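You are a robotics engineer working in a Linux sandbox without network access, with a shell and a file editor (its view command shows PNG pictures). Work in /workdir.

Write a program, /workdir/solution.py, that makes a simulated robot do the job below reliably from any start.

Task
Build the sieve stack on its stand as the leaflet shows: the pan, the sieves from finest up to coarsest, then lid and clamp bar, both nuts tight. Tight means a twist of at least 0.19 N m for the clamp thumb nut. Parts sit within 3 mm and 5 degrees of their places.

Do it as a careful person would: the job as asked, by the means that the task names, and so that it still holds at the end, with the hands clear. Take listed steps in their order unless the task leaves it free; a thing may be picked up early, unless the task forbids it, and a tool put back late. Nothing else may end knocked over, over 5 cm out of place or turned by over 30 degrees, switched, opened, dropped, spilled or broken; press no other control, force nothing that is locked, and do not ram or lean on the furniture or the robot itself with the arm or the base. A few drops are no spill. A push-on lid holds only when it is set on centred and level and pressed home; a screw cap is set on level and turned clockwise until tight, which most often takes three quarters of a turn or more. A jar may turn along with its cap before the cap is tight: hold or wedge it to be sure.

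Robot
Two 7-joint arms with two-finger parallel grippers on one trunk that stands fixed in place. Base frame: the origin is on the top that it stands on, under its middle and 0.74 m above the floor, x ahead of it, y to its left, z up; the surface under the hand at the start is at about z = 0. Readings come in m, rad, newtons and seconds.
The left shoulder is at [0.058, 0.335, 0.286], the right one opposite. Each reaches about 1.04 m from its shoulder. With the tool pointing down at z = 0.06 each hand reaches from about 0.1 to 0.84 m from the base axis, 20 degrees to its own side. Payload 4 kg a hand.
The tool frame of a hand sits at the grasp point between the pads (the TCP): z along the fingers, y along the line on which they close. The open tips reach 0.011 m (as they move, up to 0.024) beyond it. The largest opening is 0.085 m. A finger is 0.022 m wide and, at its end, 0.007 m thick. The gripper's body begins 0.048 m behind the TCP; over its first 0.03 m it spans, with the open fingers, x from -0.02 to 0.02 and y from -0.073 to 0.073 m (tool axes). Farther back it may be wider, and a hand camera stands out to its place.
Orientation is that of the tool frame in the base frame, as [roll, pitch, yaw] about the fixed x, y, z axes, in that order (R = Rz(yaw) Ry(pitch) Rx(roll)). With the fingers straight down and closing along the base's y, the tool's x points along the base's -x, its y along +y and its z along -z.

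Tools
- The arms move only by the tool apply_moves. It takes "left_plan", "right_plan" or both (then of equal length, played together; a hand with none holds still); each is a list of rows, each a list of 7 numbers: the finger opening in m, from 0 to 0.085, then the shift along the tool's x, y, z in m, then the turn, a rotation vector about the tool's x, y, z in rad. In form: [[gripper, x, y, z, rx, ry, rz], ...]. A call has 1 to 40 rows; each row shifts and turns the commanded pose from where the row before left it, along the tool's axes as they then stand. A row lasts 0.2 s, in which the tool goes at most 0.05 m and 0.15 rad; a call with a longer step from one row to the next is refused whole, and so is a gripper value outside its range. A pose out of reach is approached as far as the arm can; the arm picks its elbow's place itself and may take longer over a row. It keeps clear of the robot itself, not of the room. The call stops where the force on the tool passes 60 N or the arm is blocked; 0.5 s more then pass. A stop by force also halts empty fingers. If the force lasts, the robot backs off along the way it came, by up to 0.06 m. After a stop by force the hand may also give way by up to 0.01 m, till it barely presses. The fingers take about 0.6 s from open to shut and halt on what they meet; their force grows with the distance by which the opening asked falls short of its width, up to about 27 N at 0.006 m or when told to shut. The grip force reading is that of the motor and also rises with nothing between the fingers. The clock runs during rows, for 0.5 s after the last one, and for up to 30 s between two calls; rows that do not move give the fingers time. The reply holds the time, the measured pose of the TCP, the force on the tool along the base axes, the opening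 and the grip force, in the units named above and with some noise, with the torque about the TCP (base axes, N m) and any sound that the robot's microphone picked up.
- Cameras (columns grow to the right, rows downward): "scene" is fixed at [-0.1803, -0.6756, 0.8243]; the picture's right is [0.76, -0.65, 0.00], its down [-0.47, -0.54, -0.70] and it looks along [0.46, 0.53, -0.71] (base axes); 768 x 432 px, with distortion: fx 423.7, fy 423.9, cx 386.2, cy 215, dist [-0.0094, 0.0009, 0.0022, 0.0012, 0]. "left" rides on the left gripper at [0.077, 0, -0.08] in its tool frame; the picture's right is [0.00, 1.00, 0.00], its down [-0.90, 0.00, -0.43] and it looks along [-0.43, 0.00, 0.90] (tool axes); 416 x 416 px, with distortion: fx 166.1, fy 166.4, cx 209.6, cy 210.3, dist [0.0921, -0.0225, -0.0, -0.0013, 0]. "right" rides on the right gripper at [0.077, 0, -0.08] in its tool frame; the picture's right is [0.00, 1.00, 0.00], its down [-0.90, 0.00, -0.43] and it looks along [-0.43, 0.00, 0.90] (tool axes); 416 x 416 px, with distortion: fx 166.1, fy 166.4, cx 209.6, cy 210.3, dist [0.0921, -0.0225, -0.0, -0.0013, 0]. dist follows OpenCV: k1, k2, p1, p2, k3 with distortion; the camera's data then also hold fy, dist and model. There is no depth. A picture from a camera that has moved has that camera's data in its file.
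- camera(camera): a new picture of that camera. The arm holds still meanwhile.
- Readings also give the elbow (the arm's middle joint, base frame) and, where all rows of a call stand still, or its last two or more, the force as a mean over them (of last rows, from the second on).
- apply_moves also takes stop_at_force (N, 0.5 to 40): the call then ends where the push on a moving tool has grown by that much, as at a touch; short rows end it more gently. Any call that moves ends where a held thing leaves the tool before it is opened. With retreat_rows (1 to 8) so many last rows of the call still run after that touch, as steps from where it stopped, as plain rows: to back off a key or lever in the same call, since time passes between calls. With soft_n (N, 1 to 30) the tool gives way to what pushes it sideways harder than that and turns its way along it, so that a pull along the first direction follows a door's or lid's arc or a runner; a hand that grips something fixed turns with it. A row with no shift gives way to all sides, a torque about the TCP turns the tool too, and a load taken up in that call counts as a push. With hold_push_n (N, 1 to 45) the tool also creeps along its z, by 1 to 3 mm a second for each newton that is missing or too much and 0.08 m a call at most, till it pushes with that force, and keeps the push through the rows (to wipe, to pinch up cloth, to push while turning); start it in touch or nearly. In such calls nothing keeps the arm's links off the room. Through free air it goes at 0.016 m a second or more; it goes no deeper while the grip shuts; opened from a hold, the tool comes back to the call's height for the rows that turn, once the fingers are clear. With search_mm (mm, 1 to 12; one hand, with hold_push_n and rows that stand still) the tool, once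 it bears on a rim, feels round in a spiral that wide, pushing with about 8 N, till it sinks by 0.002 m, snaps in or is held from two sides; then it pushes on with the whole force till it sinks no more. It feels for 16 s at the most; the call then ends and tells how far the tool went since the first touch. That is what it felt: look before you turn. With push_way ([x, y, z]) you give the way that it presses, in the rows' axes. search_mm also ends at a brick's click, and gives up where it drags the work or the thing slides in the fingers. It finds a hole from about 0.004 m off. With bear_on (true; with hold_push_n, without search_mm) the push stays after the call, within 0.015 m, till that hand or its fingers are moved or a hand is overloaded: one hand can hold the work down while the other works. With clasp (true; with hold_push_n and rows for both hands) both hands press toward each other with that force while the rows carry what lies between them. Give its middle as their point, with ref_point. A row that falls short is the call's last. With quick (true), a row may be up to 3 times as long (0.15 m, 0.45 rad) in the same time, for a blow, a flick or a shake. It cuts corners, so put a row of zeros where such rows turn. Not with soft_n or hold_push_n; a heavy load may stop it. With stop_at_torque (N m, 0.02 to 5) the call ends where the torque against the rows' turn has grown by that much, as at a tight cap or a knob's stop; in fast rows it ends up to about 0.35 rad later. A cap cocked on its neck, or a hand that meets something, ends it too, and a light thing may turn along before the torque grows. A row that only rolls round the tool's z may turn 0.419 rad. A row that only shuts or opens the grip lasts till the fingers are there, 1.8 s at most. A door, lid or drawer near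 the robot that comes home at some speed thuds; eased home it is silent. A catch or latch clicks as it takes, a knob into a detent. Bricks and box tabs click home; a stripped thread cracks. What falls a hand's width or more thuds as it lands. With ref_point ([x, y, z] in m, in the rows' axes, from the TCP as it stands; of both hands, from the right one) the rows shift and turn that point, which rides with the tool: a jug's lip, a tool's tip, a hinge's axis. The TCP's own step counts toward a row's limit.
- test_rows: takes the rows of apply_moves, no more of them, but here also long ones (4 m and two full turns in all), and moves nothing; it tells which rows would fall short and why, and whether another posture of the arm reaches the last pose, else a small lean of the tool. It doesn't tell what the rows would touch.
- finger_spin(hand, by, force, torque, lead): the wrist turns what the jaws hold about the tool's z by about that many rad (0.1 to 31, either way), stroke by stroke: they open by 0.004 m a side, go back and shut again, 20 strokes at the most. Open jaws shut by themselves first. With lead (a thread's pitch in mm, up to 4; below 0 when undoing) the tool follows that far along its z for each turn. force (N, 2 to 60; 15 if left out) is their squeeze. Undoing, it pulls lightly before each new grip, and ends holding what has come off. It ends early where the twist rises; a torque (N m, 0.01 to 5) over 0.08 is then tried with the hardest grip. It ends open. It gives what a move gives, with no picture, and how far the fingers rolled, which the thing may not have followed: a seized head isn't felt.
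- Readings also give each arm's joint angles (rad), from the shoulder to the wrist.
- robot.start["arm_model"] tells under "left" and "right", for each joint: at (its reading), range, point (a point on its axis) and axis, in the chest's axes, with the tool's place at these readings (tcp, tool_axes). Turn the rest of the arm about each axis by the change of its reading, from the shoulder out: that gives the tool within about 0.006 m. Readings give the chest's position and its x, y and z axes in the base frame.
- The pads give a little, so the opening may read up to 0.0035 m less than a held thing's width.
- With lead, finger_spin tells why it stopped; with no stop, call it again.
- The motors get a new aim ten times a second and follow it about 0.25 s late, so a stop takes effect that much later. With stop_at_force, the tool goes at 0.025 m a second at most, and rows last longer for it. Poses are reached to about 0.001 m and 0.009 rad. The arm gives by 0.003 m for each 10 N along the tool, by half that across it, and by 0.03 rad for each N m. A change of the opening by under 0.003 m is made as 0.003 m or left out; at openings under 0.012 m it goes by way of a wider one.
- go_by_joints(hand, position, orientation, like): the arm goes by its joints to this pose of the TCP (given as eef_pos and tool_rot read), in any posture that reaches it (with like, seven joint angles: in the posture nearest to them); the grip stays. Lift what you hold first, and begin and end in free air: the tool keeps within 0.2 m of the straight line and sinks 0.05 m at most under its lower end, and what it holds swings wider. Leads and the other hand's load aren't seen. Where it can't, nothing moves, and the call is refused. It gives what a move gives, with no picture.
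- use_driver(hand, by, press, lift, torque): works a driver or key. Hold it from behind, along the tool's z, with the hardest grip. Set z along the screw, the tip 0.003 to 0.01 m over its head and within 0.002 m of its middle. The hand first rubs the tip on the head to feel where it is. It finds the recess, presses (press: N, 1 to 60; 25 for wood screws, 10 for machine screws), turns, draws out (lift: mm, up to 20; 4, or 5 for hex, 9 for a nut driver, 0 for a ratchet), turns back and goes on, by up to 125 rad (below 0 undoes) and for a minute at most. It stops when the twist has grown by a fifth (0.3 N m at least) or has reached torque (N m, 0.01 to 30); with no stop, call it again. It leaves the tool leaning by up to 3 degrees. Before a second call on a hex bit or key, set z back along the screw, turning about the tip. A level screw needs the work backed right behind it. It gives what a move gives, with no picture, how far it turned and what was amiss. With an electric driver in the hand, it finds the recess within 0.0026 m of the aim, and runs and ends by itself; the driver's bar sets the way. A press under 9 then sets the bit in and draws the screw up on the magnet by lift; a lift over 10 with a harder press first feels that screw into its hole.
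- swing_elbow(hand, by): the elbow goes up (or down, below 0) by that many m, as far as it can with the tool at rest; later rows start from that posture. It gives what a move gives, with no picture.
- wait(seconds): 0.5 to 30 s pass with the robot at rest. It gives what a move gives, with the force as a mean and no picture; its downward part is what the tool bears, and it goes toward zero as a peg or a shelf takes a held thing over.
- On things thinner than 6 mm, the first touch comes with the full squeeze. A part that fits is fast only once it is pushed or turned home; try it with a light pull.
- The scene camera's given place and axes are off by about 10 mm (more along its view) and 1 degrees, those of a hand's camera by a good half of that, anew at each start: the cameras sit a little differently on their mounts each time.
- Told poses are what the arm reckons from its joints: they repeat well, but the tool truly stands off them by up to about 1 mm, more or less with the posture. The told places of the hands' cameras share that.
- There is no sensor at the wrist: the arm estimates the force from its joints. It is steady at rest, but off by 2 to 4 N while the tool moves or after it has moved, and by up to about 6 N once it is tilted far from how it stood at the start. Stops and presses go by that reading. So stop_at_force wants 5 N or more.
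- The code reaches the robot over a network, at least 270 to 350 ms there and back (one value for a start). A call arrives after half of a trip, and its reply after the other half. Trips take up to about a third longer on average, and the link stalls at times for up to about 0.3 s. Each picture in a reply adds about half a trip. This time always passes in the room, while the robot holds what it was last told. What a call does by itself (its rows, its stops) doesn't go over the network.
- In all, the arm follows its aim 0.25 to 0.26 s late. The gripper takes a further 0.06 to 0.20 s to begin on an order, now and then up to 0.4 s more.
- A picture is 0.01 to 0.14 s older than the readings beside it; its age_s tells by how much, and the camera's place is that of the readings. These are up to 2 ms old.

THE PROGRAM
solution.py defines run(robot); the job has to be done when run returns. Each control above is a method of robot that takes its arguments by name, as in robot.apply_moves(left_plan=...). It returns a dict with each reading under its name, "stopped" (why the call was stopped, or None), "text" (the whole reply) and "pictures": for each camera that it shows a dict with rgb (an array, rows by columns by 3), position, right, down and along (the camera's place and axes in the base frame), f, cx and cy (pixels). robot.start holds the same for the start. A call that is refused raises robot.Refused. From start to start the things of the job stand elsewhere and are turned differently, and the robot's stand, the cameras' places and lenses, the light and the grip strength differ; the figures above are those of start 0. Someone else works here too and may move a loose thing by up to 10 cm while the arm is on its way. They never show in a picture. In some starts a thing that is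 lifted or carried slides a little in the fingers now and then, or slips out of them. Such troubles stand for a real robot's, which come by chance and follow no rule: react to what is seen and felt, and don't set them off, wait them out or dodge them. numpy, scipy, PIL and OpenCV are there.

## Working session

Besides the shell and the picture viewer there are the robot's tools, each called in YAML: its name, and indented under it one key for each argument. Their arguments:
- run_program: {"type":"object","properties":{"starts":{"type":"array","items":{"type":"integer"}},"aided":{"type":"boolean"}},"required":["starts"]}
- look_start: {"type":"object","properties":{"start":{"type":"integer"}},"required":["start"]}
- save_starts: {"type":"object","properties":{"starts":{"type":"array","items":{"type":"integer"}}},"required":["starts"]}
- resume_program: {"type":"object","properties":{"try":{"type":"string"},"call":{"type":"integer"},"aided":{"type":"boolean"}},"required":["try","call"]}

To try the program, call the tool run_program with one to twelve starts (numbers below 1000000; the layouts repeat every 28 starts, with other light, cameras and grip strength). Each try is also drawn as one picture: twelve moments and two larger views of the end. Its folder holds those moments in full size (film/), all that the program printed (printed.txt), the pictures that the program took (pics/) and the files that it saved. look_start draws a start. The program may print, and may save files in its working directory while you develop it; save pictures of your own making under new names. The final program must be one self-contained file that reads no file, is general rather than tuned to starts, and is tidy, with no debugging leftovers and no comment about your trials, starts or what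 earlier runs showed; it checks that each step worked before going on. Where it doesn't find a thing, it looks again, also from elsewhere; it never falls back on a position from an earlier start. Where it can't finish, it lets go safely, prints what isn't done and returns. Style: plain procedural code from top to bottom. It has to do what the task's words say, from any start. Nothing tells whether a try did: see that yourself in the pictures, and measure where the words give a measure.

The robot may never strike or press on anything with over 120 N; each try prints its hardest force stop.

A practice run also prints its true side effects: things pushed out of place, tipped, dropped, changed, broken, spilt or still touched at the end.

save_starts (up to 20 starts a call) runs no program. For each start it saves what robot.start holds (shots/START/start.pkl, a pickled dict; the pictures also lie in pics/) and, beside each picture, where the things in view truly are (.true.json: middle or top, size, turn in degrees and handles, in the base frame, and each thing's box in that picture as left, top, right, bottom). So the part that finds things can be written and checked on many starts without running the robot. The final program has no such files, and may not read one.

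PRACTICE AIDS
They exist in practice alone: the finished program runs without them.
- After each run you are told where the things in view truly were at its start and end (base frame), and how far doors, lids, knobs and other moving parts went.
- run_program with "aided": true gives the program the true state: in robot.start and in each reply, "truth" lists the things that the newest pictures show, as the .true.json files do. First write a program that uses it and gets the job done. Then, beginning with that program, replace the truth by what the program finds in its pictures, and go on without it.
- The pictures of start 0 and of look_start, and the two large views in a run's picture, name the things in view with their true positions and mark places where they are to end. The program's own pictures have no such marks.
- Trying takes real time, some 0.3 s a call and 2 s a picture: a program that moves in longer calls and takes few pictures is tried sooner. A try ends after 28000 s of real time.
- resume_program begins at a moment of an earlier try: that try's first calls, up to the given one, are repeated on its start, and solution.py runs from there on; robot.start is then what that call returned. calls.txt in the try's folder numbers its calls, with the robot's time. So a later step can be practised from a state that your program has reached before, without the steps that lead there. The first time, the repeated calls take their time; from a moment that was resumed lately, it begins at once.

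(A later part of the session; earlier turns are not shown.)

```bash
cd /workdir && cat dev/p5_task.py
```

```text
# ------------------------------------------------------------------ taking a part

ON_ROD = level_play(0.0004, height=0.0005)  # the play of a nut on its rod


def track(view, name):
    """Corrects the place of a part from a close picture. Returns its tilt, and raises if it isn't there."""
    thing = things[name]
    tilt = thing.get("tilt", LEVEL)
    guess = thing["kind"], thing["pos"], tilt @ turn(2, thing["yaw"])
    pos, axes, match, _ = fit(view, *guess, level_play(0.005, 0.04 * (thing["kind"] == "bar")))
    if match < 0.7 and (tilted := fit(view, *guess, ASKEW))[2] > max(match + 0.15, 0.62):
        pos, axes, match, _ = tilted
    if match < 0.55 or norm(pos - thing["pos"]) > 0.015:
        raise RuntimeError(f"the {name} isn't where it was seen")
    thing.update(pos=pos, yaw=yaw_of(tilt.T @ axes))
    return axes @ turn(2, -thing["yaw"])


def check_identity(view, name):
    """Makes sure from close up that a ring is the right one, and sets the names right if it isn't."""
    misfits = dict(zip(ROUND, round_misfits(view, table_pixels(view), things[name]["pos"])))
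    best = min((other for other in RINGS[len(state["placed"]):] if other in things), key=misfits.get)
    if misfits[name] > misfits[best] + 0.3:
        things[name], things[best] = things[best], things[name]
        raise RuntimeError(f"what was taken for the {name} is the {best}")


def follow_grip(view):
    """Follows the held part if it has slid in the fingers. Returns whether it shows there."""
    held, (pos, rot) = state["held"], view["tool"]
    kind, across = held["kind"], np.cross(rot[:, 1], UP)
    part, axes = pos + rot @ held["offset"], rot @ held["axes"]
    arm = part - pos - 0.017 * rot[:, 2]
    loose, gain = (0.3, 0.2) if kind == "nut" else (1, 0.08)
    play = np.array([[0, 0, 0.003, 0, 0, 0], [*(0.001 * loose * across), 0, 0, 0]]
                    + [[*np.cross(spin, arm), *spin] for spin in (0.04 * loose * rot[:, 1], 0.01 * across)])
    best = match_at(view, kind, part, axes)[0]
    for width in (1, 3):
        new_part, new_axes, match, _ = fit(view, kind, part, axes, width * play)
        if match > max(best + gain, 0.5):
            held.update(offset=(new_part - pos) @ rot, axes=rot.T @ new_axes)
            best = match
        if best > 0.65:
            break
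    return best > 0.45


def check_grip(view):
    if not follow_grip(view):
        raise RuntimeError(f"the {state['held']['name']} doesn't show where it should in the fingers")


def come_over(way, kind):
    """Brings an empty hand to the top of its way down, open for a kind of part."""
    hand = way["hand"]
    park(HANDS[hand == "left"])
    set_fingers(hand, OPENING[kind])
    travel(hand, way["joints"])
    state["low"] = hand


def reach_down(name, hand, pos, rot):
    if move(hand, pos, rot, step=0.005, stop_at_force=8):
        raise RuntimeError(f"the fingers met something over the {name}")


def take_hold(name, way):
    """Grips a part where it lies."""
    hand, thing = way["hand"], things[name]
    kind, yaw = thing["kind"], way["yaw"] - thing["yaw"]
    come_over(way, kind)
    for height in (0.028, 0):
        view = take_picture(hand)
        tilt = track(view, name)
        if kind == "ring" and height and thing["pos"][2] < 0.003:
            check_identity(view, name)
        pos, rot = grip_pose(kind, thing["pos"], thing["yaw"] + yaw, way["hold"], way["lean"], tilt)
        if not height:
            move(hand, pos + 0.026 * tilt[:, 2], rot)
        reach_down(name, hand, pos + height * tilt[:, 2], rot)
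    width = set_fingers(hand, 0.0)
    if abs(width - HELD_WIDTH[kind]) > 0.003:
        raise RuntimeError(f"the fingers shut to {width:.4f} m on the {name}")
    view = take_picture(hand)
    pos, rot = view["tool"]
    centred = thing["pos"] + rot[:, 1] * (HOLDS[kind][way["hold"]][1] - (thing["pos"] - pos) @ rot[:, 1])
    along_pads = np.cross(rot[:, 1], tilt[:, 2])
    axes = tilt @ turn(2, yaw_of(tilt.T @ rot))
    part, axes, _, _ = fit(view, kind, centred, axes, [[*(0.001 * along_pads), 0, 0, 0]])
    state["held"] = dict(way, name=name, kind=kind, width=width, offset=(part - pos) @ rot, axes=rot.T @ axes)
    del things[name]
    check_grip(view)


def pick_up(name, way):
    """Grips a part and lifts it to the top of its way, or less where the trunk is close."""
    take_hold(name, way)
    hand = way["hand"]
    pos, rot = tool_pose(hand)
    heights = np.linspace(0.03, way["top"], 9)
    joints = inverse(hand, pos + heights[:, None] * UP, rot, way["swivel"])
    room = clearance(hand, joints, tool_shape(hand), ORDER + ["rods", "stand"], low=True)
    free = np.logical_and.accumulate(room >= min(room[0], 0.015) - 0.002)
    rise(hand, way["top"] if on_stand(pos) else heights[free][-1])
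    state["low"] = None


# ------------------------------------------------------------------ putting it down

def level_pose(way, pos):
    """Tool pose that has the held part level at pos."""
    held = state["held"]
    rot = pointing_down(way["yaw"], way["lean"])
    rot = Rotation.align_vectors([UP], [rot @ held["axes"][:, 2]])[0].as_matrix() @ rot
    if held["kind"] == "bar":
        rot = turn(2, wrap(way["yaw"] - yaw_of(rot @ held["axes"]), np.pi)) @ rot
    return pos - rot @ held["offset"], rot


def held_place():
    """Where the middle of the held part's underside is."""
    pos, rot = tool_pose(state["held"]["hand"])
    return pos + rot @ state["held"]["offset"]


def carry(way):
    """Brings the held part to the top of its way down."""
    travel(way["hand"], way["joints"])
    state["low"] = way["hand"]


def line_up(way, pos):
    """Brings the held part exactly to pos close by, correcting by pictures."""
    hand = way["hand"]
    for last in (False, False, False, True):
        check_grip(take_picture(hand))
        tcp, rot = level_pose(way, pos)
        askew = Rotation.from_matrix(tool_pose(hand)[1] @ rot.T).magnitude()
        if last or (norm((held_place() - pos) * [1, 1, 0.3]) < 0.0005 and askew < 0.007):
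            return
        move(hand, tcp, rot, step=0.01)


def lower(way, pos, step=0.002, force=6):
    """Lowers the held part toward pos till it touches. Returns whether it did."""
    return bool(move(way["hand"], *level_pose(way, pos), step=step, stop_at_force=force))


def touch_down(way, pos, force=6):
    """Lowers the held part till it bears on something above pos. Returns the height at which it does."""
    if not lower(way, pos, force=force):
        raise RuntimeError(f"the {state['held']['name']} found nothing to rest on")
    follow_grip(take_picture(way["hand"]))
    return held_place()[2]


def let_go():
    """Opens the fingers and notes where the part was left."""
    held, pos = state["held"], held_place()
    things[held["name"]] = dict(kind=held["kind"], pos=pos, yaw=yaw_of(tool_pose(held["hand"])[1] @ held["axes"]))
    state["held"] = None
    set_fingers(held["hand"], OPENING[held["kind"]])


def withdraw():
    """Lifts a hand that is down among the parts straight up into the open."""
    hand = state["low"]
    if hand:
        pos = tool_pose(hand)[0]
        rise(hand, max((0.3 if on_stand(pos) else 0.11) - pos[2], 0.01))
        state["low"] = None


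def free_spots(kind):
    """Bare places on the table with room for a part, those near the stand first."""
    places = level_points(GRID[::16, ::16].reshape(-1, 2), 0.01).astype(float)
    room = np.minimum(prism_distance(places, prisms()).min(1),
                      np.minimum(map_value(state["to_tall"], places), -map_value(state["to_table"], places) - 0.03))
    places = places[room > sum(OUTLINE[kind][:3:2]) + 0.025] * [1, 1, 0]
    return places[np.argsort(norm(places - things["stand"]["pos"]))]


def resting_ways(hand, name, spot):
    """Roomy ways to set a part down at a spot on the table."""
    return [dict(way, spot=spot) for way in approaches(hand, name, spot, ALL_ROUND, HOVER, [name]) if way["roomy"]]


def set_down(way, upright=True):
    """Sets the held part on the free spot of way."""
    name = state["held"]["name"]
    carry(way)
    if upright:
        follow_grip(take_picture(way["hand"]))
    if not lower(way, way["spot"] + 0.03 * UP, 0.005, 10):
        lower(way, way["spot"] - 0.008 * UP, 0.003)
    let_go()
    things[name]["pos"][2] = 0
    withdraw()


def put_back():
    """Sets the held part down on the nearest free spot or, if there is no way to one, straight below."""
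    held = state["held"]
    hand, spots = held["hand"], free_spots(held["kind"])
    spots = spots[np.argsort(norm(spots - held_place()))][:60]
    pairs = next(filter(None, (pair_up([held], resting_ways(hand, held["name"], spot)) for spot in spots)), None)
    if pairs and find_route(hand, pairs[0][1]["joints"]) is not None:
        return set_down(pairs[0][1])
    state["low"] = hand
    move(hand, tool_pose(hand)[0] - (held_place()[2] + 0.008) * UP, step=0.005, stop_at_force=6)
    let_go()
    withdraw()


def hand_over(name, picks, puts):
    """Moves a part to a spot on the table from which one hand can both take it and seat it."""
    thing, hands = things[name], sorted({pick["hand"] for pick in picks})
    for spot in free_spots(thing["kind"])[:60]:
        pairs = pair_up(picks, [way for hand in hands for way in resting_ways(hand, name, spot)])
        if pairs:
            things[name] = dict(thing, pos=spot, yaw=pairs[0][1]["yaw"], tilt=LEVEL)
            onward = pair_up(pickings(name), puts)
            things[name] = thing
            if onward:
                pick_up(name, pairs[0][0])
                return set_down(pairs[0][1])
    raise RuntimeError(f"no way to bring the {name} to the stand")


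# ------------------------------------------------------------------ a part that has fallen on others

def support(places):
    """The height of whatever lies at places on the table."""
    tops = [thing["pos"][2] + {"lid": LID_TOP, "stand": PLATE_TOP}.get(thing["kind"], OUTLINE[thing["kind"]][3])
            for thing in things.values()]
    return np.max(tops * (prism_distance(level_points(places, 0.001), prisms()[:len(things)]) <= 0), -1)


def resting_poses(kind, around, yaw, step):
    """The places and axes in which a part would come to rest, if it came down within two steps of a place."""
    places = around[:2] + np.stack(np.meshgrid(*[np.arange(-2, 3) * step] * 2), -1).reshape(-1, 2)
    feet = rectangle(0.1, 0.015, 0)[::2] if kind == "bar" else np.vstack([circle(RING_IN, 0, 24), circle(0.03, 0, 12)])
    feet = (feet[:, :3] @ turn(2, yaw).T)[:, :2]
    slopes = np.vstack([circle(0, 0, 1)] + [circle(slope, 0, 16) for slope in (0.1, 0.2, 0.3, 0.42)])[:, :2]
    heights = (support(places[:, None] + feet)[:, None] - slopes @ feet.T).max(-1)
    tilts = Rotation.from_rotvec(np.cross(level_points(slopes, 0), UP)).as_matrix() @ turn(2, yaw)
    return [(np.r_[place, row.min()], tilts[row.argmin()]) for place, row in zip(places, heights)]


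def views_of(point):
    """Two pictures of a point, from as close and as different sides as may be."""
    options, views = [], []
    for hand in HANDS:
        park(HANDS[hand == "left"])
        for height, lean in product((0.11, 0.18, 0.28), (0, 0.4, -0.4, 0.8, -0.8)):
            for joints in postures_over(hand, point, point[2] + height, ALL_ROUND, lean, (-0.3, 0)):
                _, _, pos, rot = forward(hand, joints)
                options.append((8 * height + abs(lean) + 0.1 * norm(joints), hand, joints, pos + 0.077 * rot[:, 0]))
    if not options:
        raise RuntimeError("no free view of the fallen part")
    first = min(options, key=lambda one: one[0])
    second = min(options, key=lambda one: one[0] + (one[1] != first[1]) - 20 * min(norm(one[3] - first[3]), 0.1))
    for _, hand, joints, _ in (first, second):
        park(HANDS[hand == "left"])
        set_fingers(hand, OPENING["ring"])
        travel(hand, joints)
        views.append(take_picture(hand))
    return views


def find_resting(name, poses):
    """Notes how a lost part lies, from pictures and the poses that are likely for it. Returns whether it shows."""
    kind, others = kind_of(name), np.array([thing["pos"] for thing in things.values()])
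    middle = np.median([pos for pos, _ in poses], 0)
    things[name] = dict(kind=kind, pos=middle + 0.025 * UP, yaw=yaw_of(poses[0][1]))
    views = views_of(middle + 0.02 * UP)
    del things[name]
    fits = [fit_together(views, kind, *pose, LEANING) for pose in poses]
    fits = [one for one in fits if one[2] > 0.6 and one[0][2] > -0.004 and norm(others - one[0]).min() > 0.008]
    if fits:
        pos, axes, _, _ = max(fits, key=lambda one: one[2])
        things[name] = dict(kind=kind, pos=pos * [1, 1, pos[2] > 0.003], yaw=yaw_of(axes))
        if pos[2] > 0.003:
            things[name]["tilt"] = axes @ turn(2, -yaw_of(axes))
    return name in things


def look_closer(name):
    """Measures a part that was found again, if it is so near to others that it may rest on them."""
    thing = things.pop(name)
    poses = resting_poses(thing["kind"], thing["pos"], thing["yaw"], 0.008)
    if not (any(pos[2] for pos, _ in poses) and find_resting(name, poses)):
        things[name] = thing


# ------------------------------------------------------------------ righting a fallen nut

# The rims of a nut's wheel and collar about the wheel's middle, and how high that is at each tilt of rest.
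NUT_RIMS = np.vstack([circle(NUT_OUT, 0.005, 24), circle(NUT_OUT, -0.0045, 24), circle(0.007, -0.0105, 12)])[:, :3]
NUT_RESTS = {0.0: 0.0105, 0.87: 0.0125, np.pi / 2: 0.013, np.pi: 0.0055}


def nut_outline(view, place):
    """The convex outline (px) of the brass patch nearest to a place on the table."""
    patches = cv2.findContours(brass_pixels(view, 3), cv2.RETR_EXTERNAL, cv2.CHAIN_APPROX_SIMPLE)[0]
    outlines = [cv2.convexHull(one).astype(np.float32) / 3 - 1 / 3 for one in patches if cv2.contourArea(one) > 900]
    if not outlines:
        raise RuntimeError("the nut isn't where it was seen")
    return min(outlines, key=lambda outline: norm(outline.mean((0, 1)) - project(view, place + 0.01 * UP)))


def outline_misfit(lie, tilt, views, outlines):
    """The share of area that outlines don't have in common with those of a nut at lie (x, y, heading)."""
    rims, misfits = [*lie[:2], NUT_RESTS[tilt]] + NUT_RIMS @ (turn(2, lie[2]) @ turn(1, tilt)).T, []
    for view, outline in zip(views, outlines):
        own = cv2.convexHull(project(view, rims).astype(np.float32))
        common = cv2.intersectConvexConvex(own, outline)[0]
        misfits.append(1 - common / (cv2.contourArea(own) + cv2.contourArea(outline) - common))
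    return np.mean(misfits)


def fit_lie(views, place):
    """The misfit, tilt and lie of the nut near place that agree best with its outlines in several pictures."""
    outlines, fits = [nut_outline(view, place) for view in views], []
    for tilt in NUT_RESTS:
        for heading in ALL_ROUND[::4] if 0 < tilt < np.pi else [0]:
            simplex = np.r_[place[:2], heading] + np.vstack([np.zeros(3), np.diag([0.006, 0.006, 0.4])])
< truncated lines 331-420 >
...w):
    """Notes that the stand has come to stand elsewhere, with all that is on it."""
    yaw = things["stand"]["yaw"] + wrap(yaw - things["stand"]["yaw"], np.pi)
    things["stand"].update(pos=pos * [1, 1, 0], yaw=yaw)
    for name in state["placed"]:
        things[name].update(pos=np.r_[seat_of(name)[:2], things[name]["pos"][2]], yaw=yaw)


def search_stand(view):
    """Looks all over a picture for the stand, which isn't where it was; raises to have the step begun anew."""
    name = (["stand"] + [name for name in state["placed"] if name in ROUND])[-1]
    kind, yaws = "lid" if name == "lid" else "ring", things["stand"]["yaw"] + np.arange(-3, 4) * 0.25
    steps = level_points(np.stack(np.meshgrid(*[np.arange(-4, 5) * 0.03] * 2), -1).reshape(-1, 2), 0)
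    rims = sorted((fit(view, kind, things[name]["pos"] + step, LEVEL, level_play(0.012)) for step in steps),
                  key=lambda result: -result[2])
    pos, axes, match, _ = max((fit(view, "stand", rim[0] * [1, 1, 0], turn(2, yaw), level_play(0.003, 0.1))
                               for rim in rims[:8] for yaw in yaws), key=lambda result: result[2])
    if match > 0.3:
        move_stand(pos, yaw_of(axes))
    raise RuntimeError("the stand isn't where it was seen")


def find_top(way):
    """Measures the uppermost part on the stand, nuts aside. Returns it, and how far off its noted place was."""
    top = things[(["stand"] + [name for name in state["placed"] if name not in NUTS])[-1]]
    view = look_down_on(way, top["pos"], 0.295)
    play = level_play(0.003, 0.03) if top["kind"] in ("stand", "bar") else level_play(0.002)
    pos, axes, match, _ = fit(view, top["kind"], top["pos"], turn(2, top["yaw"]), play)
    shift = norm(pos - top["pos"])
    if match < 0.42 or shift > 0.012:
        search_stand(view)
    if shift > 0.003:
        move_stand(pos, yaw_of(axes) if top["kind"] == "bar" else things["stand"]["yaw"])
    top.update(pos=pos, yaw=yaw_of(axes))
    return top, shift


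def find_rod(way, rod, play):
    """The place of a rod near rod, measured on its tip; None if that doesn't show."""
    pos, _, match, _ = fit(look_down_on(way, rod + ROD_TOP * UP, 0.285), "rod", rod, LEVEL, level_play(play))
    return pos if match > 0.5 and norm(pos - rod) < 3 * play else None


def measure_stand(way):
    """Measures the top of the stack and both rods with the hand that is to work there."""
    find_top(way)
    for _ in range(2):
        first, second = (find_rod(way, rod, 0.002) for rod in rod_places())
        if first is not None and second is not None and abs(norm(first - second) - 2 * ROD_SPAN) < 0.002:
            return things["stand"].update(pos=(first + second) / 2, yaw=np.arctan2(*(first - second)[1::-1]))
    search_stand(look_down_on(way, things["stand"]["pos"], 0.33))


def check_seat(hand, name, seat):
    """Makes sure by a picture that a part which has been let go lies level and at its seat."""
    thing = things[name]
    play = ON_ROD if name in NUTS else ASKEW / 2
    pos, axes, match, _ = fit(take_picture(hand), thing["kind"], seat, turn(2, thing["yaw"]), play)
    if match < 0.5 or norm((pos - seat) * [1, 1, 0.7]) > 0.003 or axes[2, 2] < np.cos(0.06 if name == "lid" else 0.04):
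        raise RuntimeError(f"the {name} doesn't sit right")
    thing["pos"] = np.r_[pos[:2], seat[2]]


# ------------------------------------------------------------------ building the stack

# Where to try next, in steps from the aim, when a part doesn't go in.
SEARCH = np.vstack([np.zeros(3), np.zeros(3), circle(1, 0, 6)[:, :3], circle(1.8, 0, 8)[:, :3]])


def centre_and_let_go(way):
    """Slides the held, nested part to the stand's axis within its play and leaves it there."""
    name = state["held"]["name"]
    line_up(way, np.r_[seat_of(name)[:2], held_place()[2] + 0.0005])
    let_go()
    check_seat(way["hand"], name, seat_of(name))


def seat_round(name, way):
    """Nests the held pan, sieve or lid on top of the stack."""
    hand = way["hand"]
    top, shift = find_top(way)
    if shift > 0.002:
        measure_stand(way)
    seat = seat_of(name)
    aim = seat + (top["pos"] - seat) * [0.6, 0.6, 0]
    carry(way)
    check_grip(take_picture(hand))
    move(hand, *level_pose(way, aim + way["top"] * UP))
    if lower(way, aim + 0.013 * UP, 0.01, 10):
        raise RuntimeError(f"the {name} met something on its way down")
    for offset in SEARCH:
        line_up(way, aim + 0.0015 * offset + 0.013 * UP)
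        if touch_down(way, aim + 0.0015 * offset - 0.008 * UP) < seat[2] + 0.0025:
            return centre_and_let_go(way)
        rise(hand, 0.008)
    raise RuntimeError(f"the {name} doesn't go in")


def centre_lid(way):
    """Sees to it that the lid's knob stands midway between the rods, where the bar's hole will come."""
    for last in (False, False, True):
        measure_stand(way)
        if last or norm(things["lid"]["pos"] - seat_of("lid")) < 0.0008:
            return
        grip = min(placings("lid"), key=lambda one: 9 * (one["hand"] != way["hand"]) + one["cost"]
                   + abs(wrap(one["yaw"] - way["yaw"])))
        state["placed"].remove("lid")
        take_hold("lid", grip)
        centre_and_let_go(grip)
        state["placed"].append("lid")
        withdraw()


def thread_on(way, aim, step, depth):
    """Lowers the held part over the rods' tips by depth at least, feeling about in steps where it sits up on them."""
    hand, above = way["hand"], (ROD_TOP + 0.005) * UP
    carry(way)
    check_grip(take_picture(hand))
    move(hand, *level_pose(way, aim + above))
    for offset in SEARCH:
        line_up(way, aim + step * offset + above)
        lower(way, aim + step * offset + (ROD_TOP - depth - 0.002) * UP)
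        check_grip(take_picture(hand))
        if held_place()[2] < ROD_TOP - depth:
            return
        move(hand, *level_pose(way, held_place() * [1, 1, 0] + above), step=0.005)
    raise RuntimeError(f"the {state['held']['name']} doesn't go over the rods")


def seat_bar(way):
    """Threads the held bar on both rods and the knob, and lays it on the lid."""
    seat = seat_of("bar")
    way = dict(way, yaw=way["yaw"] + wrap(things["stand"]["yaw"] - way["yaw"], np.pi))
    thread_on(way, (seat + things["lid"]["pos"]) * [0.5, 0.5, 0], 0.0008, 0.012)
    if touch_down(way, np.r_[held_place()[:2], seat[2] - 0.008], 9) > seat[2] + 0.003:
        raise RuntimeError("the bar sticks on the rods")
    let_go()
    check_seat(way["hand"], "bar", seat)


def seat_nut(name, way):
    """Sets the held nut on its rod, down to the start of the thread."""
    bar, _ = find_top(way)
    holes = [(bar["pos"] + turn(2, bar["yaw"]) @ [side * ROD_SPAN, 0, 0]) * [1, 1, 0] for side in (1, -1)]
    hole = nearest(holes, seat_of(name), [1, 1, 0])
    tip = find_rod(way, hole, 0.0005)
    rod = hole if tip is None else tip
    thread_on(way, rod, 0.001, 0.005)
    if touch_down(way, np.r_[held_place()[:2], THREAD_TOP - 0.008]) > THREAD_TOP + 0.004:
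        raise RuntimeError(f"the {name} sticks on its rod")
    let_go()
    check_seat(way["hand"], name, rod + THREAD_TOP * UP)


def install(name):
    """One go at bringing a part from where it lies to its seat."""
    for _ in range(2):
        picks, puts = pickings(name), placings(name)
        pairs = pair_up(picks, puts)
        if pairs:
            break
        hand_over(name, picks, puts)
    else:
        raise RuntimeError(f"no way to bring the {name} to the stand")
    pick, put = pairs[0]
    if name not in NUTS and things[name]["pos"][2] < 0.003:
        (centre_lid if name == "bar" else measure_stand)(put)
    pick_up(name, pick)
    if name == "bar":
        seat_bar(put)
    elif name in NUTS:
        seat_nut(name, put)
    else:
        seat_round(name, put)
    state["placed"].append(name)
    withdraw()


def lies_on_stack(name):
    """Looks from close up whether a lost part lies on the stack, and notes its place if so."""
    things.pop(name, None)
    kind, seat, yaw = kind_of(name), seat_of(name), things["stand"]["yaw"]
    for way in placings(name)[:1]:
        come_over(way, kind)
        move(way["hand"], *grip_pose(kind, seat + 0.045 * UP, way["yaw"], way["hold"], way["lean"]), stop_at_force=8)
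        pos, _, match, _ = fit(take_picture(way["hand"]), kind, seat, turn(2, yaw), ON_ROD if kind == "nut" else ASKEW)
        withdraw()
        if match > 0.62 and pos[2] > seat[2] - 0.005:
            things[name] = dict(kind=kind, pos=pos, yaw=yaw)
    return name in things or (kind != "nut" and find_resting(name, resting_poses(kind, seat, yaw, 0.02)))


def free_hands(kind):
    """After a mishap: puts down what is still held, and lifts the hand clear."""
    held = state["held"]
    if held and reading(held["hand"], "gripper_width") < 0.4 * held["width"]:
        state.update(held=None, low=held["hand"])
    if state["low"] and not state["held"]:
        set_fingers(state["low"], OPENING[kind])
    withdraw()
    if state["held"]:
        put_back()


def recover(name, try_stack):
    """After a mishap: frees the hands and finds the part again."""
    around = held_place() if state["held"] else things.get(name, things["stand"])["pos"]
    free_hands(kind_of(name))
    around = things[name]["pos"] if name in things else around
    if not (try_stack and on_stand(around) and lies_on_stack(name)):
        find_again(name, around)
        (set_upright if name in NUTS else look_closer)(name)


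def stack_up():
    """Seats the parts in the leaflet's order, trying each again after a mishap."""
    mishaps = 0
    while len(state["placed"]) < len(ORDER):
        name = ORDER[len(state["placed"])]
        try:
            if mishaps:
                recover(name, try_stack=mishaps % 3 != 0)
            install(name)
            mishaps = 0
        except RuntimeError as trouble:
            mishaps += 1
            if mishaps > 9:
                raise
            print(f"{trouble}; trying again")


# ------------------------------------------------------------------ clamping

def over_nut(name):
    """Measures a nut that sits on its rod, and brings an open hand upright over it. Returns that way."""
    nut = things[name]
    ways = [way for way in best_ways(name, nut["pos"], ALL_ROUND, 0.045, state["placed"] + ["rods"])
            if way["lean"] == 0 and abs(way["joints"][6]) < 0.6]
    if not ways:
        raise RuntimeError(f"no way to turn the {name}")
    posture_of = {hand: reading(hand, "joint angles") for hand in HANDS}
    way = min(ways, key=lambda one: one["cost"] + norm((one["joints"] - posture_of[one["hand"]]) * JOINT_COST))
    pos, _, match, _ = fit(look_down_on(way, nut["pos"], 0.295), "nut", nut["pos"], LEVEL, level_play(0.002))
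    if match < 0.45 or norm(pos - nut["pos"]) > 0.006:
        search_stand(look_down_on(way, things["stand"]["pos"], 0.33))
    nut["pos"] = pos
    come_over(way, "nut")
    return way


def turn_nut(name, angle, torque, squeeze, lowest):
    """One go at turning a nut down, following its height. Returns whether the twist rose to torque."""
    nut, way = things[name], over_nut(name)
    hand, grip = way["hand"], grip_pose("nut", nut["pos"] + 0.0015 * UP, way["yaw"], 0, 0)
    if move(hand, *grip, step=0.01, stop_at_force=10):
        raise RuntimeError(f"the fingers met something over the {name}")
    take_picture(hand)
    move(hand, *grip)
    stop = command("finger_spin", hand=hand, by=angle, torque=torque, force=squeeze, lead=1000 * THREAD_PITCH)
    nut["pos"][2] = max(nut["pos"][2] - THREAD_PITCH * state["reading"]["fingers rolled"] / (2 * np.pi), lowest)
    seen, _, match, _ = fit(take_picture(hand), "nut", nut["pos"], LEVEL, level_play(0.0003, height=0.003))
    if match > 0.5 and seen[2] > nut["pos"][2] + 0.003:  # the nut hasn't followed the fingers
        nut["pos"][2] = seen[2]
    withdraw()
    return "torque" in (stop or "")


def screw_down(name, tighten):
    """Runs a nut down to the bar and, with tighten, on till the twist shows that it is tight."""
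    nut, torque = things[name], TWIST
    snug = seat_of("bar")[2] + BAR_TOP - 0.0015
    for _ in range(12):
        to_go = 2 * np.pi * (nut["pos"][2] - snug) / THREAD_PITCH
        if not tighten and to_go < 1:
            return
        try:
            free_hands("nut")
            angle = float(np.clip(to_go + 6 * tighten, 4 * tighten, 12))
            rose = turn_nut(name, angle, torque, 15 if to_go > 4 else 40, snug - 0.001)
        except RuntimeError as trouble:
            print(f"{trouble}; trying again")
            continue
        if rose and nut["pos"][2] < snug + 0.004:
            return
        if to_go < 1:  # the fingers slip on the nut
            torque = max(torque - 0.04, LEAST_TWIST)
    raise RuntimeError(f"the {name} doesn't get tight")


def clamp():
    """Runs one nut down first, so that the other can't lever the bar up, then tightens them by turns."""
    first, second = NUTS
    screw_down(first, tighten=False)
    for name in (second, first, second, first):
        screw_down(name, tighten=True)


# ------------------------------------------------------------------ the job

def begin(robot):
    """Starts with nothing known but the room that the arms themselves take up."""
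    things.clear()
    state.update(robot=robot, reading=robot.start, held=None, low=None, placed=[], pictured={}, table_tone={},
                 edged=[], mount={}, mounts={hand: [] for hand in HANDS},
                 opening={hand: 0.085 for hand in HANDS}, correction={hand: np.zeros(6) for hand in HANDS})
    for layer, kind in (("bare", bool), ("footprint", bool), ("looks", int)):
        state[layer] = np.zeros(GRID.shape[:2], kind)
    for hand in HANDS:
        centres, radii = arm_spheres(hand, posture(hand), hand_spheres(0.085))
        for centre, radius in zip([SHOULDER[hand], *centres], [0.06, *radii]):
            state["footprint"] |= norm(GRID - centre[:2].astype(np.float32)) < radius


def get_bearings():
    """Maps the table, calibrates both hand cameras, and goes over the pictures again with them."""
    views = survey()
    for hand in HANDS:
        calibrate(hand)
    state["bare"][:] = False
    for view in views:
        add_to_map(view)
    identify([one for view in views for one in sightings(view)])
    update_map()


def run(robot):
    """Does the job, or as much of it as can be done, and ends with both hands empty and clear."""
    begin(robot)
    try:
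        get_bearings()
        stack_up()
        clamp()
        print("The stack is built and both nuts are tight.")
    except Exception as trouble:
        print(f"Stopped: {trouble}. Not done: {', '.join(ORDER[len(state['placed']):] + ['tightening the nuts'])}.")
    try:
        free_hands(kind_of(ORDER[min(len(state["placed"]), len(ORDER) - 1)]))
        for hand in HANDS:
            park(hand)
    except Exception as trouble:
        print(f"The arms stay where they are: {trouble}.")
```

```bash
cd /workdir && sed -n 328,425p dev/p5_task.py; cat dev/p4_grasp.py
```

```text
    for tilt in NUT_RESTS:
        for heading in ALL_ROUND[::4] if 0 < tilt < np.pi else [0]:
            simplex = np.r_[place[:2], heading] + np.vstack([np.zeros(3), np.diag([0.006, 0.006, 0.4])])
            result = minimize(outline_misfit, simplex[0], (tilt, views, outlines), "Nelder-Mead",
                              options=dict(initial_simplex=simplex, maxfev=120))
            fits.append((result.fun, tilt, result.x))
    return min(fits, key=lambda result: result[0])


def how_it_lies(name):
    """Looks at a nut on the table from two sides and notes its place. Returns its tilt and where its top points."""
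    nut, ways, views = things[name], pickings(name), []
    if not ways:
        raise RuntimeError(f"no way to reach the {name}")
    sights = np.array([pointing_down(way["yaw"], way["lean"]) @ [-0.6, 0, 1] for way in ways])
    for way in (ways[0], ways[np.argmax(norm(sights - sights[0]) - [0.25 * way["cost"] for way in ways])]):
        come_over(way, "nut")
        reach_down(name, way["hand"], *grip_pose("nut", nut["pos"] + 0.04 * UP, way["yaw"], 0, way["lean"]))
        views.append(take_picture(way["hand"]))
        withdraw()
    misfit, tilt, lie = fit_lie(views, nut["pos"])
    if misfit > 0.35:
        raise RuntimeError(f"the {name} isn't where it was seen")
    nut["pos"] = np.r_[lie[:2], 0]
    return tilt, lie[2]


def leans_from(way, heading):
    """Whether a hand comes in aslant from the side to which heading points."""
    return np.sign(way["lean"]) * np.cos(way["yaw"] - heading) < -0.99


def plan_roll(name, tilt, heading):
    """A pick and a put whose leans differ so that a nut rolls toward upright, or else only comes into the open.

    The put leaves the nut so that there is room to roll it on."""
    pos, upside_down = things[name]["pos"], tilt == np.pi
    picks = sorted((way for hand in HANDS for way in approaches(hand, name, pos, heading + ALL_ROUND, HOVER, [name])),
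                   key=lambda way: way["cost"] + 3 * abs(np.sin(2 * (way["yaw"] - heading))) - 9 * way["roomy"])
    rolls = [(pick, -pick["lean"]) for pick in picks
             if abs(pick["lean"]) == (0.4 if tilt < 1 else 0.8) and (upside_down or leans_from(pick, heading))]
    for pick, lean in rolls[:2] + [(pick, pick["lean"]) for pick in picks[:2]]:
        twist = np.pi * (pick["lean"] > 0) if upside_down else heading - pick["yaw"]
        for spot in free_spots("ring")[:180:3]:
            ways = resting_ways(pick["hand"], name, spot)
            onward = [way for way in ways if abs(way["lean"]) == 0.8]
            for put in ways:
                if put["lean"] == lean and all(any(leans_from(way, put["yaw"] + twist + off) for way in onward)
                                               for off in (-0.26, 0, 0.26)):
                    return pick, put
    raise RuntimeError(f"no way to take the fallen {name}")


def set_upright(name):
    """Sees to it that a nut on the table stands on its collar, rolling it by a quarter turn at a time."""
    for _ in range(6):
        tilt, heading = how_it_lies(name)
        if tilt == 0:
            return
        pick, put = plan_roll(name, tilt, heading)
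        hand, place = pick["hand"], things[name]["pos"]
        pos, rot = grip_pose("nut", place - 0.002 * UP, pick["yaw"], 0, pick["lean"])
        come_over(pick, "nut")
        take_picture(hand)
        move(hand, pos + 0.03 * UP, rot)
        reach_down(name, hand, pos, rot)
        width, axes = set_fingers(hand, 0.0), pointing_down(0, put["lean"]).T
        if width < 0.012:
            raise RuntimeError(f"the fingers missed the {name}")
        state["held"] = dict(put, name=name, kind="nut", width=width, axes=axes,
                             offset=(place + NUT_RESTS[tilt] * UP - pos) @ rot - 0.012 * axes[:, 2])
        del things[name]
        withdraw()
        set_down(put, upright=False)
    raise RuntimeError(f"the {name} doesn't come upright")


# ------------------------------------------------------------------ measuring the stand

def look_down_on(way, point, height):
    """A picture of point from straight above, with the arm standing much as it does in way."""
    hand = way["hand"]
    park(HANDS[hand == "left"])
    for yaws, lean in (([way["yaw"]], 0), (ALL_ROUND, 0), (ALL_ROUND, way["lean"])):
        for sight, higher in ((0.03, 0), (0.03, 0.03), (-0.12, 0)):
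            options = postures_over(hand, point, height + higher, yaws, lean, (sight, 0))
            if len(options):
                travel(hand, nearest(options, way["joints"]))
                return take_picture(hand)
    raise RuntimeError("no free view of the stand")


def move_stand(pos, yaw):
    """Notes that the stand has come to stand elsewhere, with all that is on it."""
    yaw = things["stand"]["yaw"] + wrap(yaw - things["stand"]["yaw"], np.pi)
    things["stand"].update(pos=pos * [1, 1, 0], yaw=yaw)
    for name in state["placed"]:
        things[name].update(pos=np.r_[seat_of(name)[:2], things[name]["pos"][2]], yaw=yaw)


# ------------------------------------------------------------------ choosing a grasp

GRIP_HEIGHT = {"ring": 0.036, "lid": 0.0365, "bar": 0.025, "nut": 0.0275}  # of the TCP over the underside
OPENING = {"ring": 0.024, "lid": 0.044, "bar": 0.054, "nut": 0.044}
HELD_WIDTH = {"ring": 0.005, "lid": 0.022, "bar": 0.036, "nut": 0.026}
# Where a part's middle may lie from the fingers: toward the camera's side, and along the closing line.
HOLDS = {"ring": np.array([[0, 0.0515], [0, -0.0515]]), "bar": np.array([[0, 0], [0.045, 0], [-0.045, 0]]),
         "lid": np.zeros((1, 2)), "nut": np.zeros((1, 2))}
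HOVER = 0.07
SNUG = -0.002  # the least room for a way down; the spheres are larger than the hand
LEANS = np.array([0, 0.2, -0.2, 0.4, -0.4, 0.6, -0.6, 0.8, -0.8])
ALL_ROUND = np.arange(24) * np.pi / 12


def grip_pose(kind, pos, yaw, hold, lean, tilt=LEVEL):
    """Tool pose that holds a part at pos."""
    rot = pointing_down(yaw, lean)
    height = GRIP_HEIGHT[kind] + FINGER_TIP * (np.cos(lean) - 1) + 0.011 * abs(np.sin(lean))
    aside = np.einsum("...ij,...j->...i", pointing_down(yaw)[..., :2], HOLDS[kind][hold])
    return pos + (np.multiply.outer(height, UP) - aside - 0.017 * rot[..., 2] * [1, 1, 0]) @ tilt.T, tilt @ rot


def approaches(hand, name, pos, yaws, top, leave_out, tilt=LEVEL):
    """Ways for one hand to come straight down from top above to the part at pos, the best first."""
    kind = kind_of(name)
    choices = np.meshgrid(yaws, range(len(HOLDS[kind])), LEANS, [0, 0.3, -0.3, 0.6, -0.6])
    yaw, hold, lean, swivel = (choice.ravel() for choice in choices)
    tcp, rot = grip_pose(kind, pos, yaw, hold, lean, tilt)
    shape = hand_spheres(OPENING[kind])
    room = np.full(len(yaw), 0.028)
    for height in np.linspace(0, top, int(top / 0.036) + 2):
        joints = inverse(hand, tcp + height * UP, rot, swivel)
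        joints[room < SNUG] = np.nan
        room = np.minimum(room, clearance(hand, joints, shape, leave_out, low=True, alone=True))
    roomy = (room > 0.003) & (clearance(hand, joints, shape, [name], alone=True) > 0.017)
    reserve = np.minimum(joints - JOINT_LOW, JOINT_HIGH - joints).min(1).clip(0, 0.35)
    cost = (4 * abs(lean) + 1.5 * abs(swivel) - 60 * room - 600 * np.minimum(room - 0.003, 0) - 2 * reserve
            + 0.1 * abs(joints[:, 6]) + 0.3 * abs(joints[:, 0]) + 0.6 * is_parked(hand))
    return [dict(hand=hand, yaw=yaw[i], hold=hold[i], lean=lean[i], swivel=swivel[i], joints=joints[i], cost=cost[i],
                 roomy=roomy[i], top=top) for i in np.argsort(cost) if room[i] > SNUG]


def best_ways(name, pos, yaws, top, leave_out, tilt=LEVEL):
    """The ways of both hands, the best first: those with room to spare if there are any."""
    ways = [way for hand in HANDS for way in approaches(hand, name, pos, yaws, top, leave_out, tilt)]
    return sorted([way for way in ways if way["roomy"]] or ways, key=lambda way: way["cost"])


def seat_of(name):
    """Where the middle of a part's underside comes to rest when it is set on."""
    if name in NUTS:
        return rod_places()[NUTS.index(name)] + THREAD_TOP * UP
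    height = PLATE_TOP + min(ORDER.index(name), len(RINGS)) * RING_STEP + LID_TOP * (name == "bar")
    return things["stand"]["pos"] + height * UP


def placings(name):
    """Ways to bring a part down to its seat. The bar is held in the middle, and so that the camera sees its top."""
    kind, seat = kind_of(name), seat_of(name)
    yaws = things["stand"]["yaw"] + {"ring": np.add.outer([0, np.pi], [0, 0.2, -0.2, 0.4, -0.4]).ravel(),
                                     "bar": np.array([0, np.pi])}.get(kind, ALL_ROUND)
    leave_out = state["placed"] + [name] + ["rods"] * (kind == "nut")
    ways = best_ways(name, seat, yaws, ROD_TOP + 0.03 - seat[2], leave_out)
    return [way for way in ways if kind != "bar" or (way["hold"] == 0 and way["lean"] > -0.5)]


def on_stand(pos):
    """Whether a point lies over the stand's plate."""
    return prism_distance(pos * [1, 1, 0], prisms(ORDER))[0] < 0.008


def pickings(name):
    """Ways to come down to a part where it lies."""
    thing, pos = things[name], things[name]["pos"]
    if "tilt" not in thing and norm(pos - seat_of(name)) < 0.02:
        return placings(name)
    yaws = thing["yaw"] + np.array([0, np.pi]) if thing["kind"] == "bar" else ALL_ROUND
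    top = max(ROD_TOP + 0.03 - pos[2], HOVER) if on_stand(pos) else HOVER
    return best_ways(name, pos, yaws, top, [name] + ["lid"] * int(pos[2] > 0.1), thing.get("tilt", LEVEL))


def pair_up(picks, puts):
    """Picks and puts that go with the same grip, the best first."""
    best = {}
    for put in reversed(puts):
        best[put["hand"], put["hold"], put["lean"]] = put
    pairs = [(pick, best[grip]) for pick in picks if (grip := (pick["hand"], pick["hold"], pick["lean"])) in best]
    return sorted(pairs, key=lambda pair: pair[0]["cost"] + pair[1]["cost"]
                  + 0.5 * norm((pair[0]["joints"] - pair[1]["joints"]) * JOINT_COST))
```

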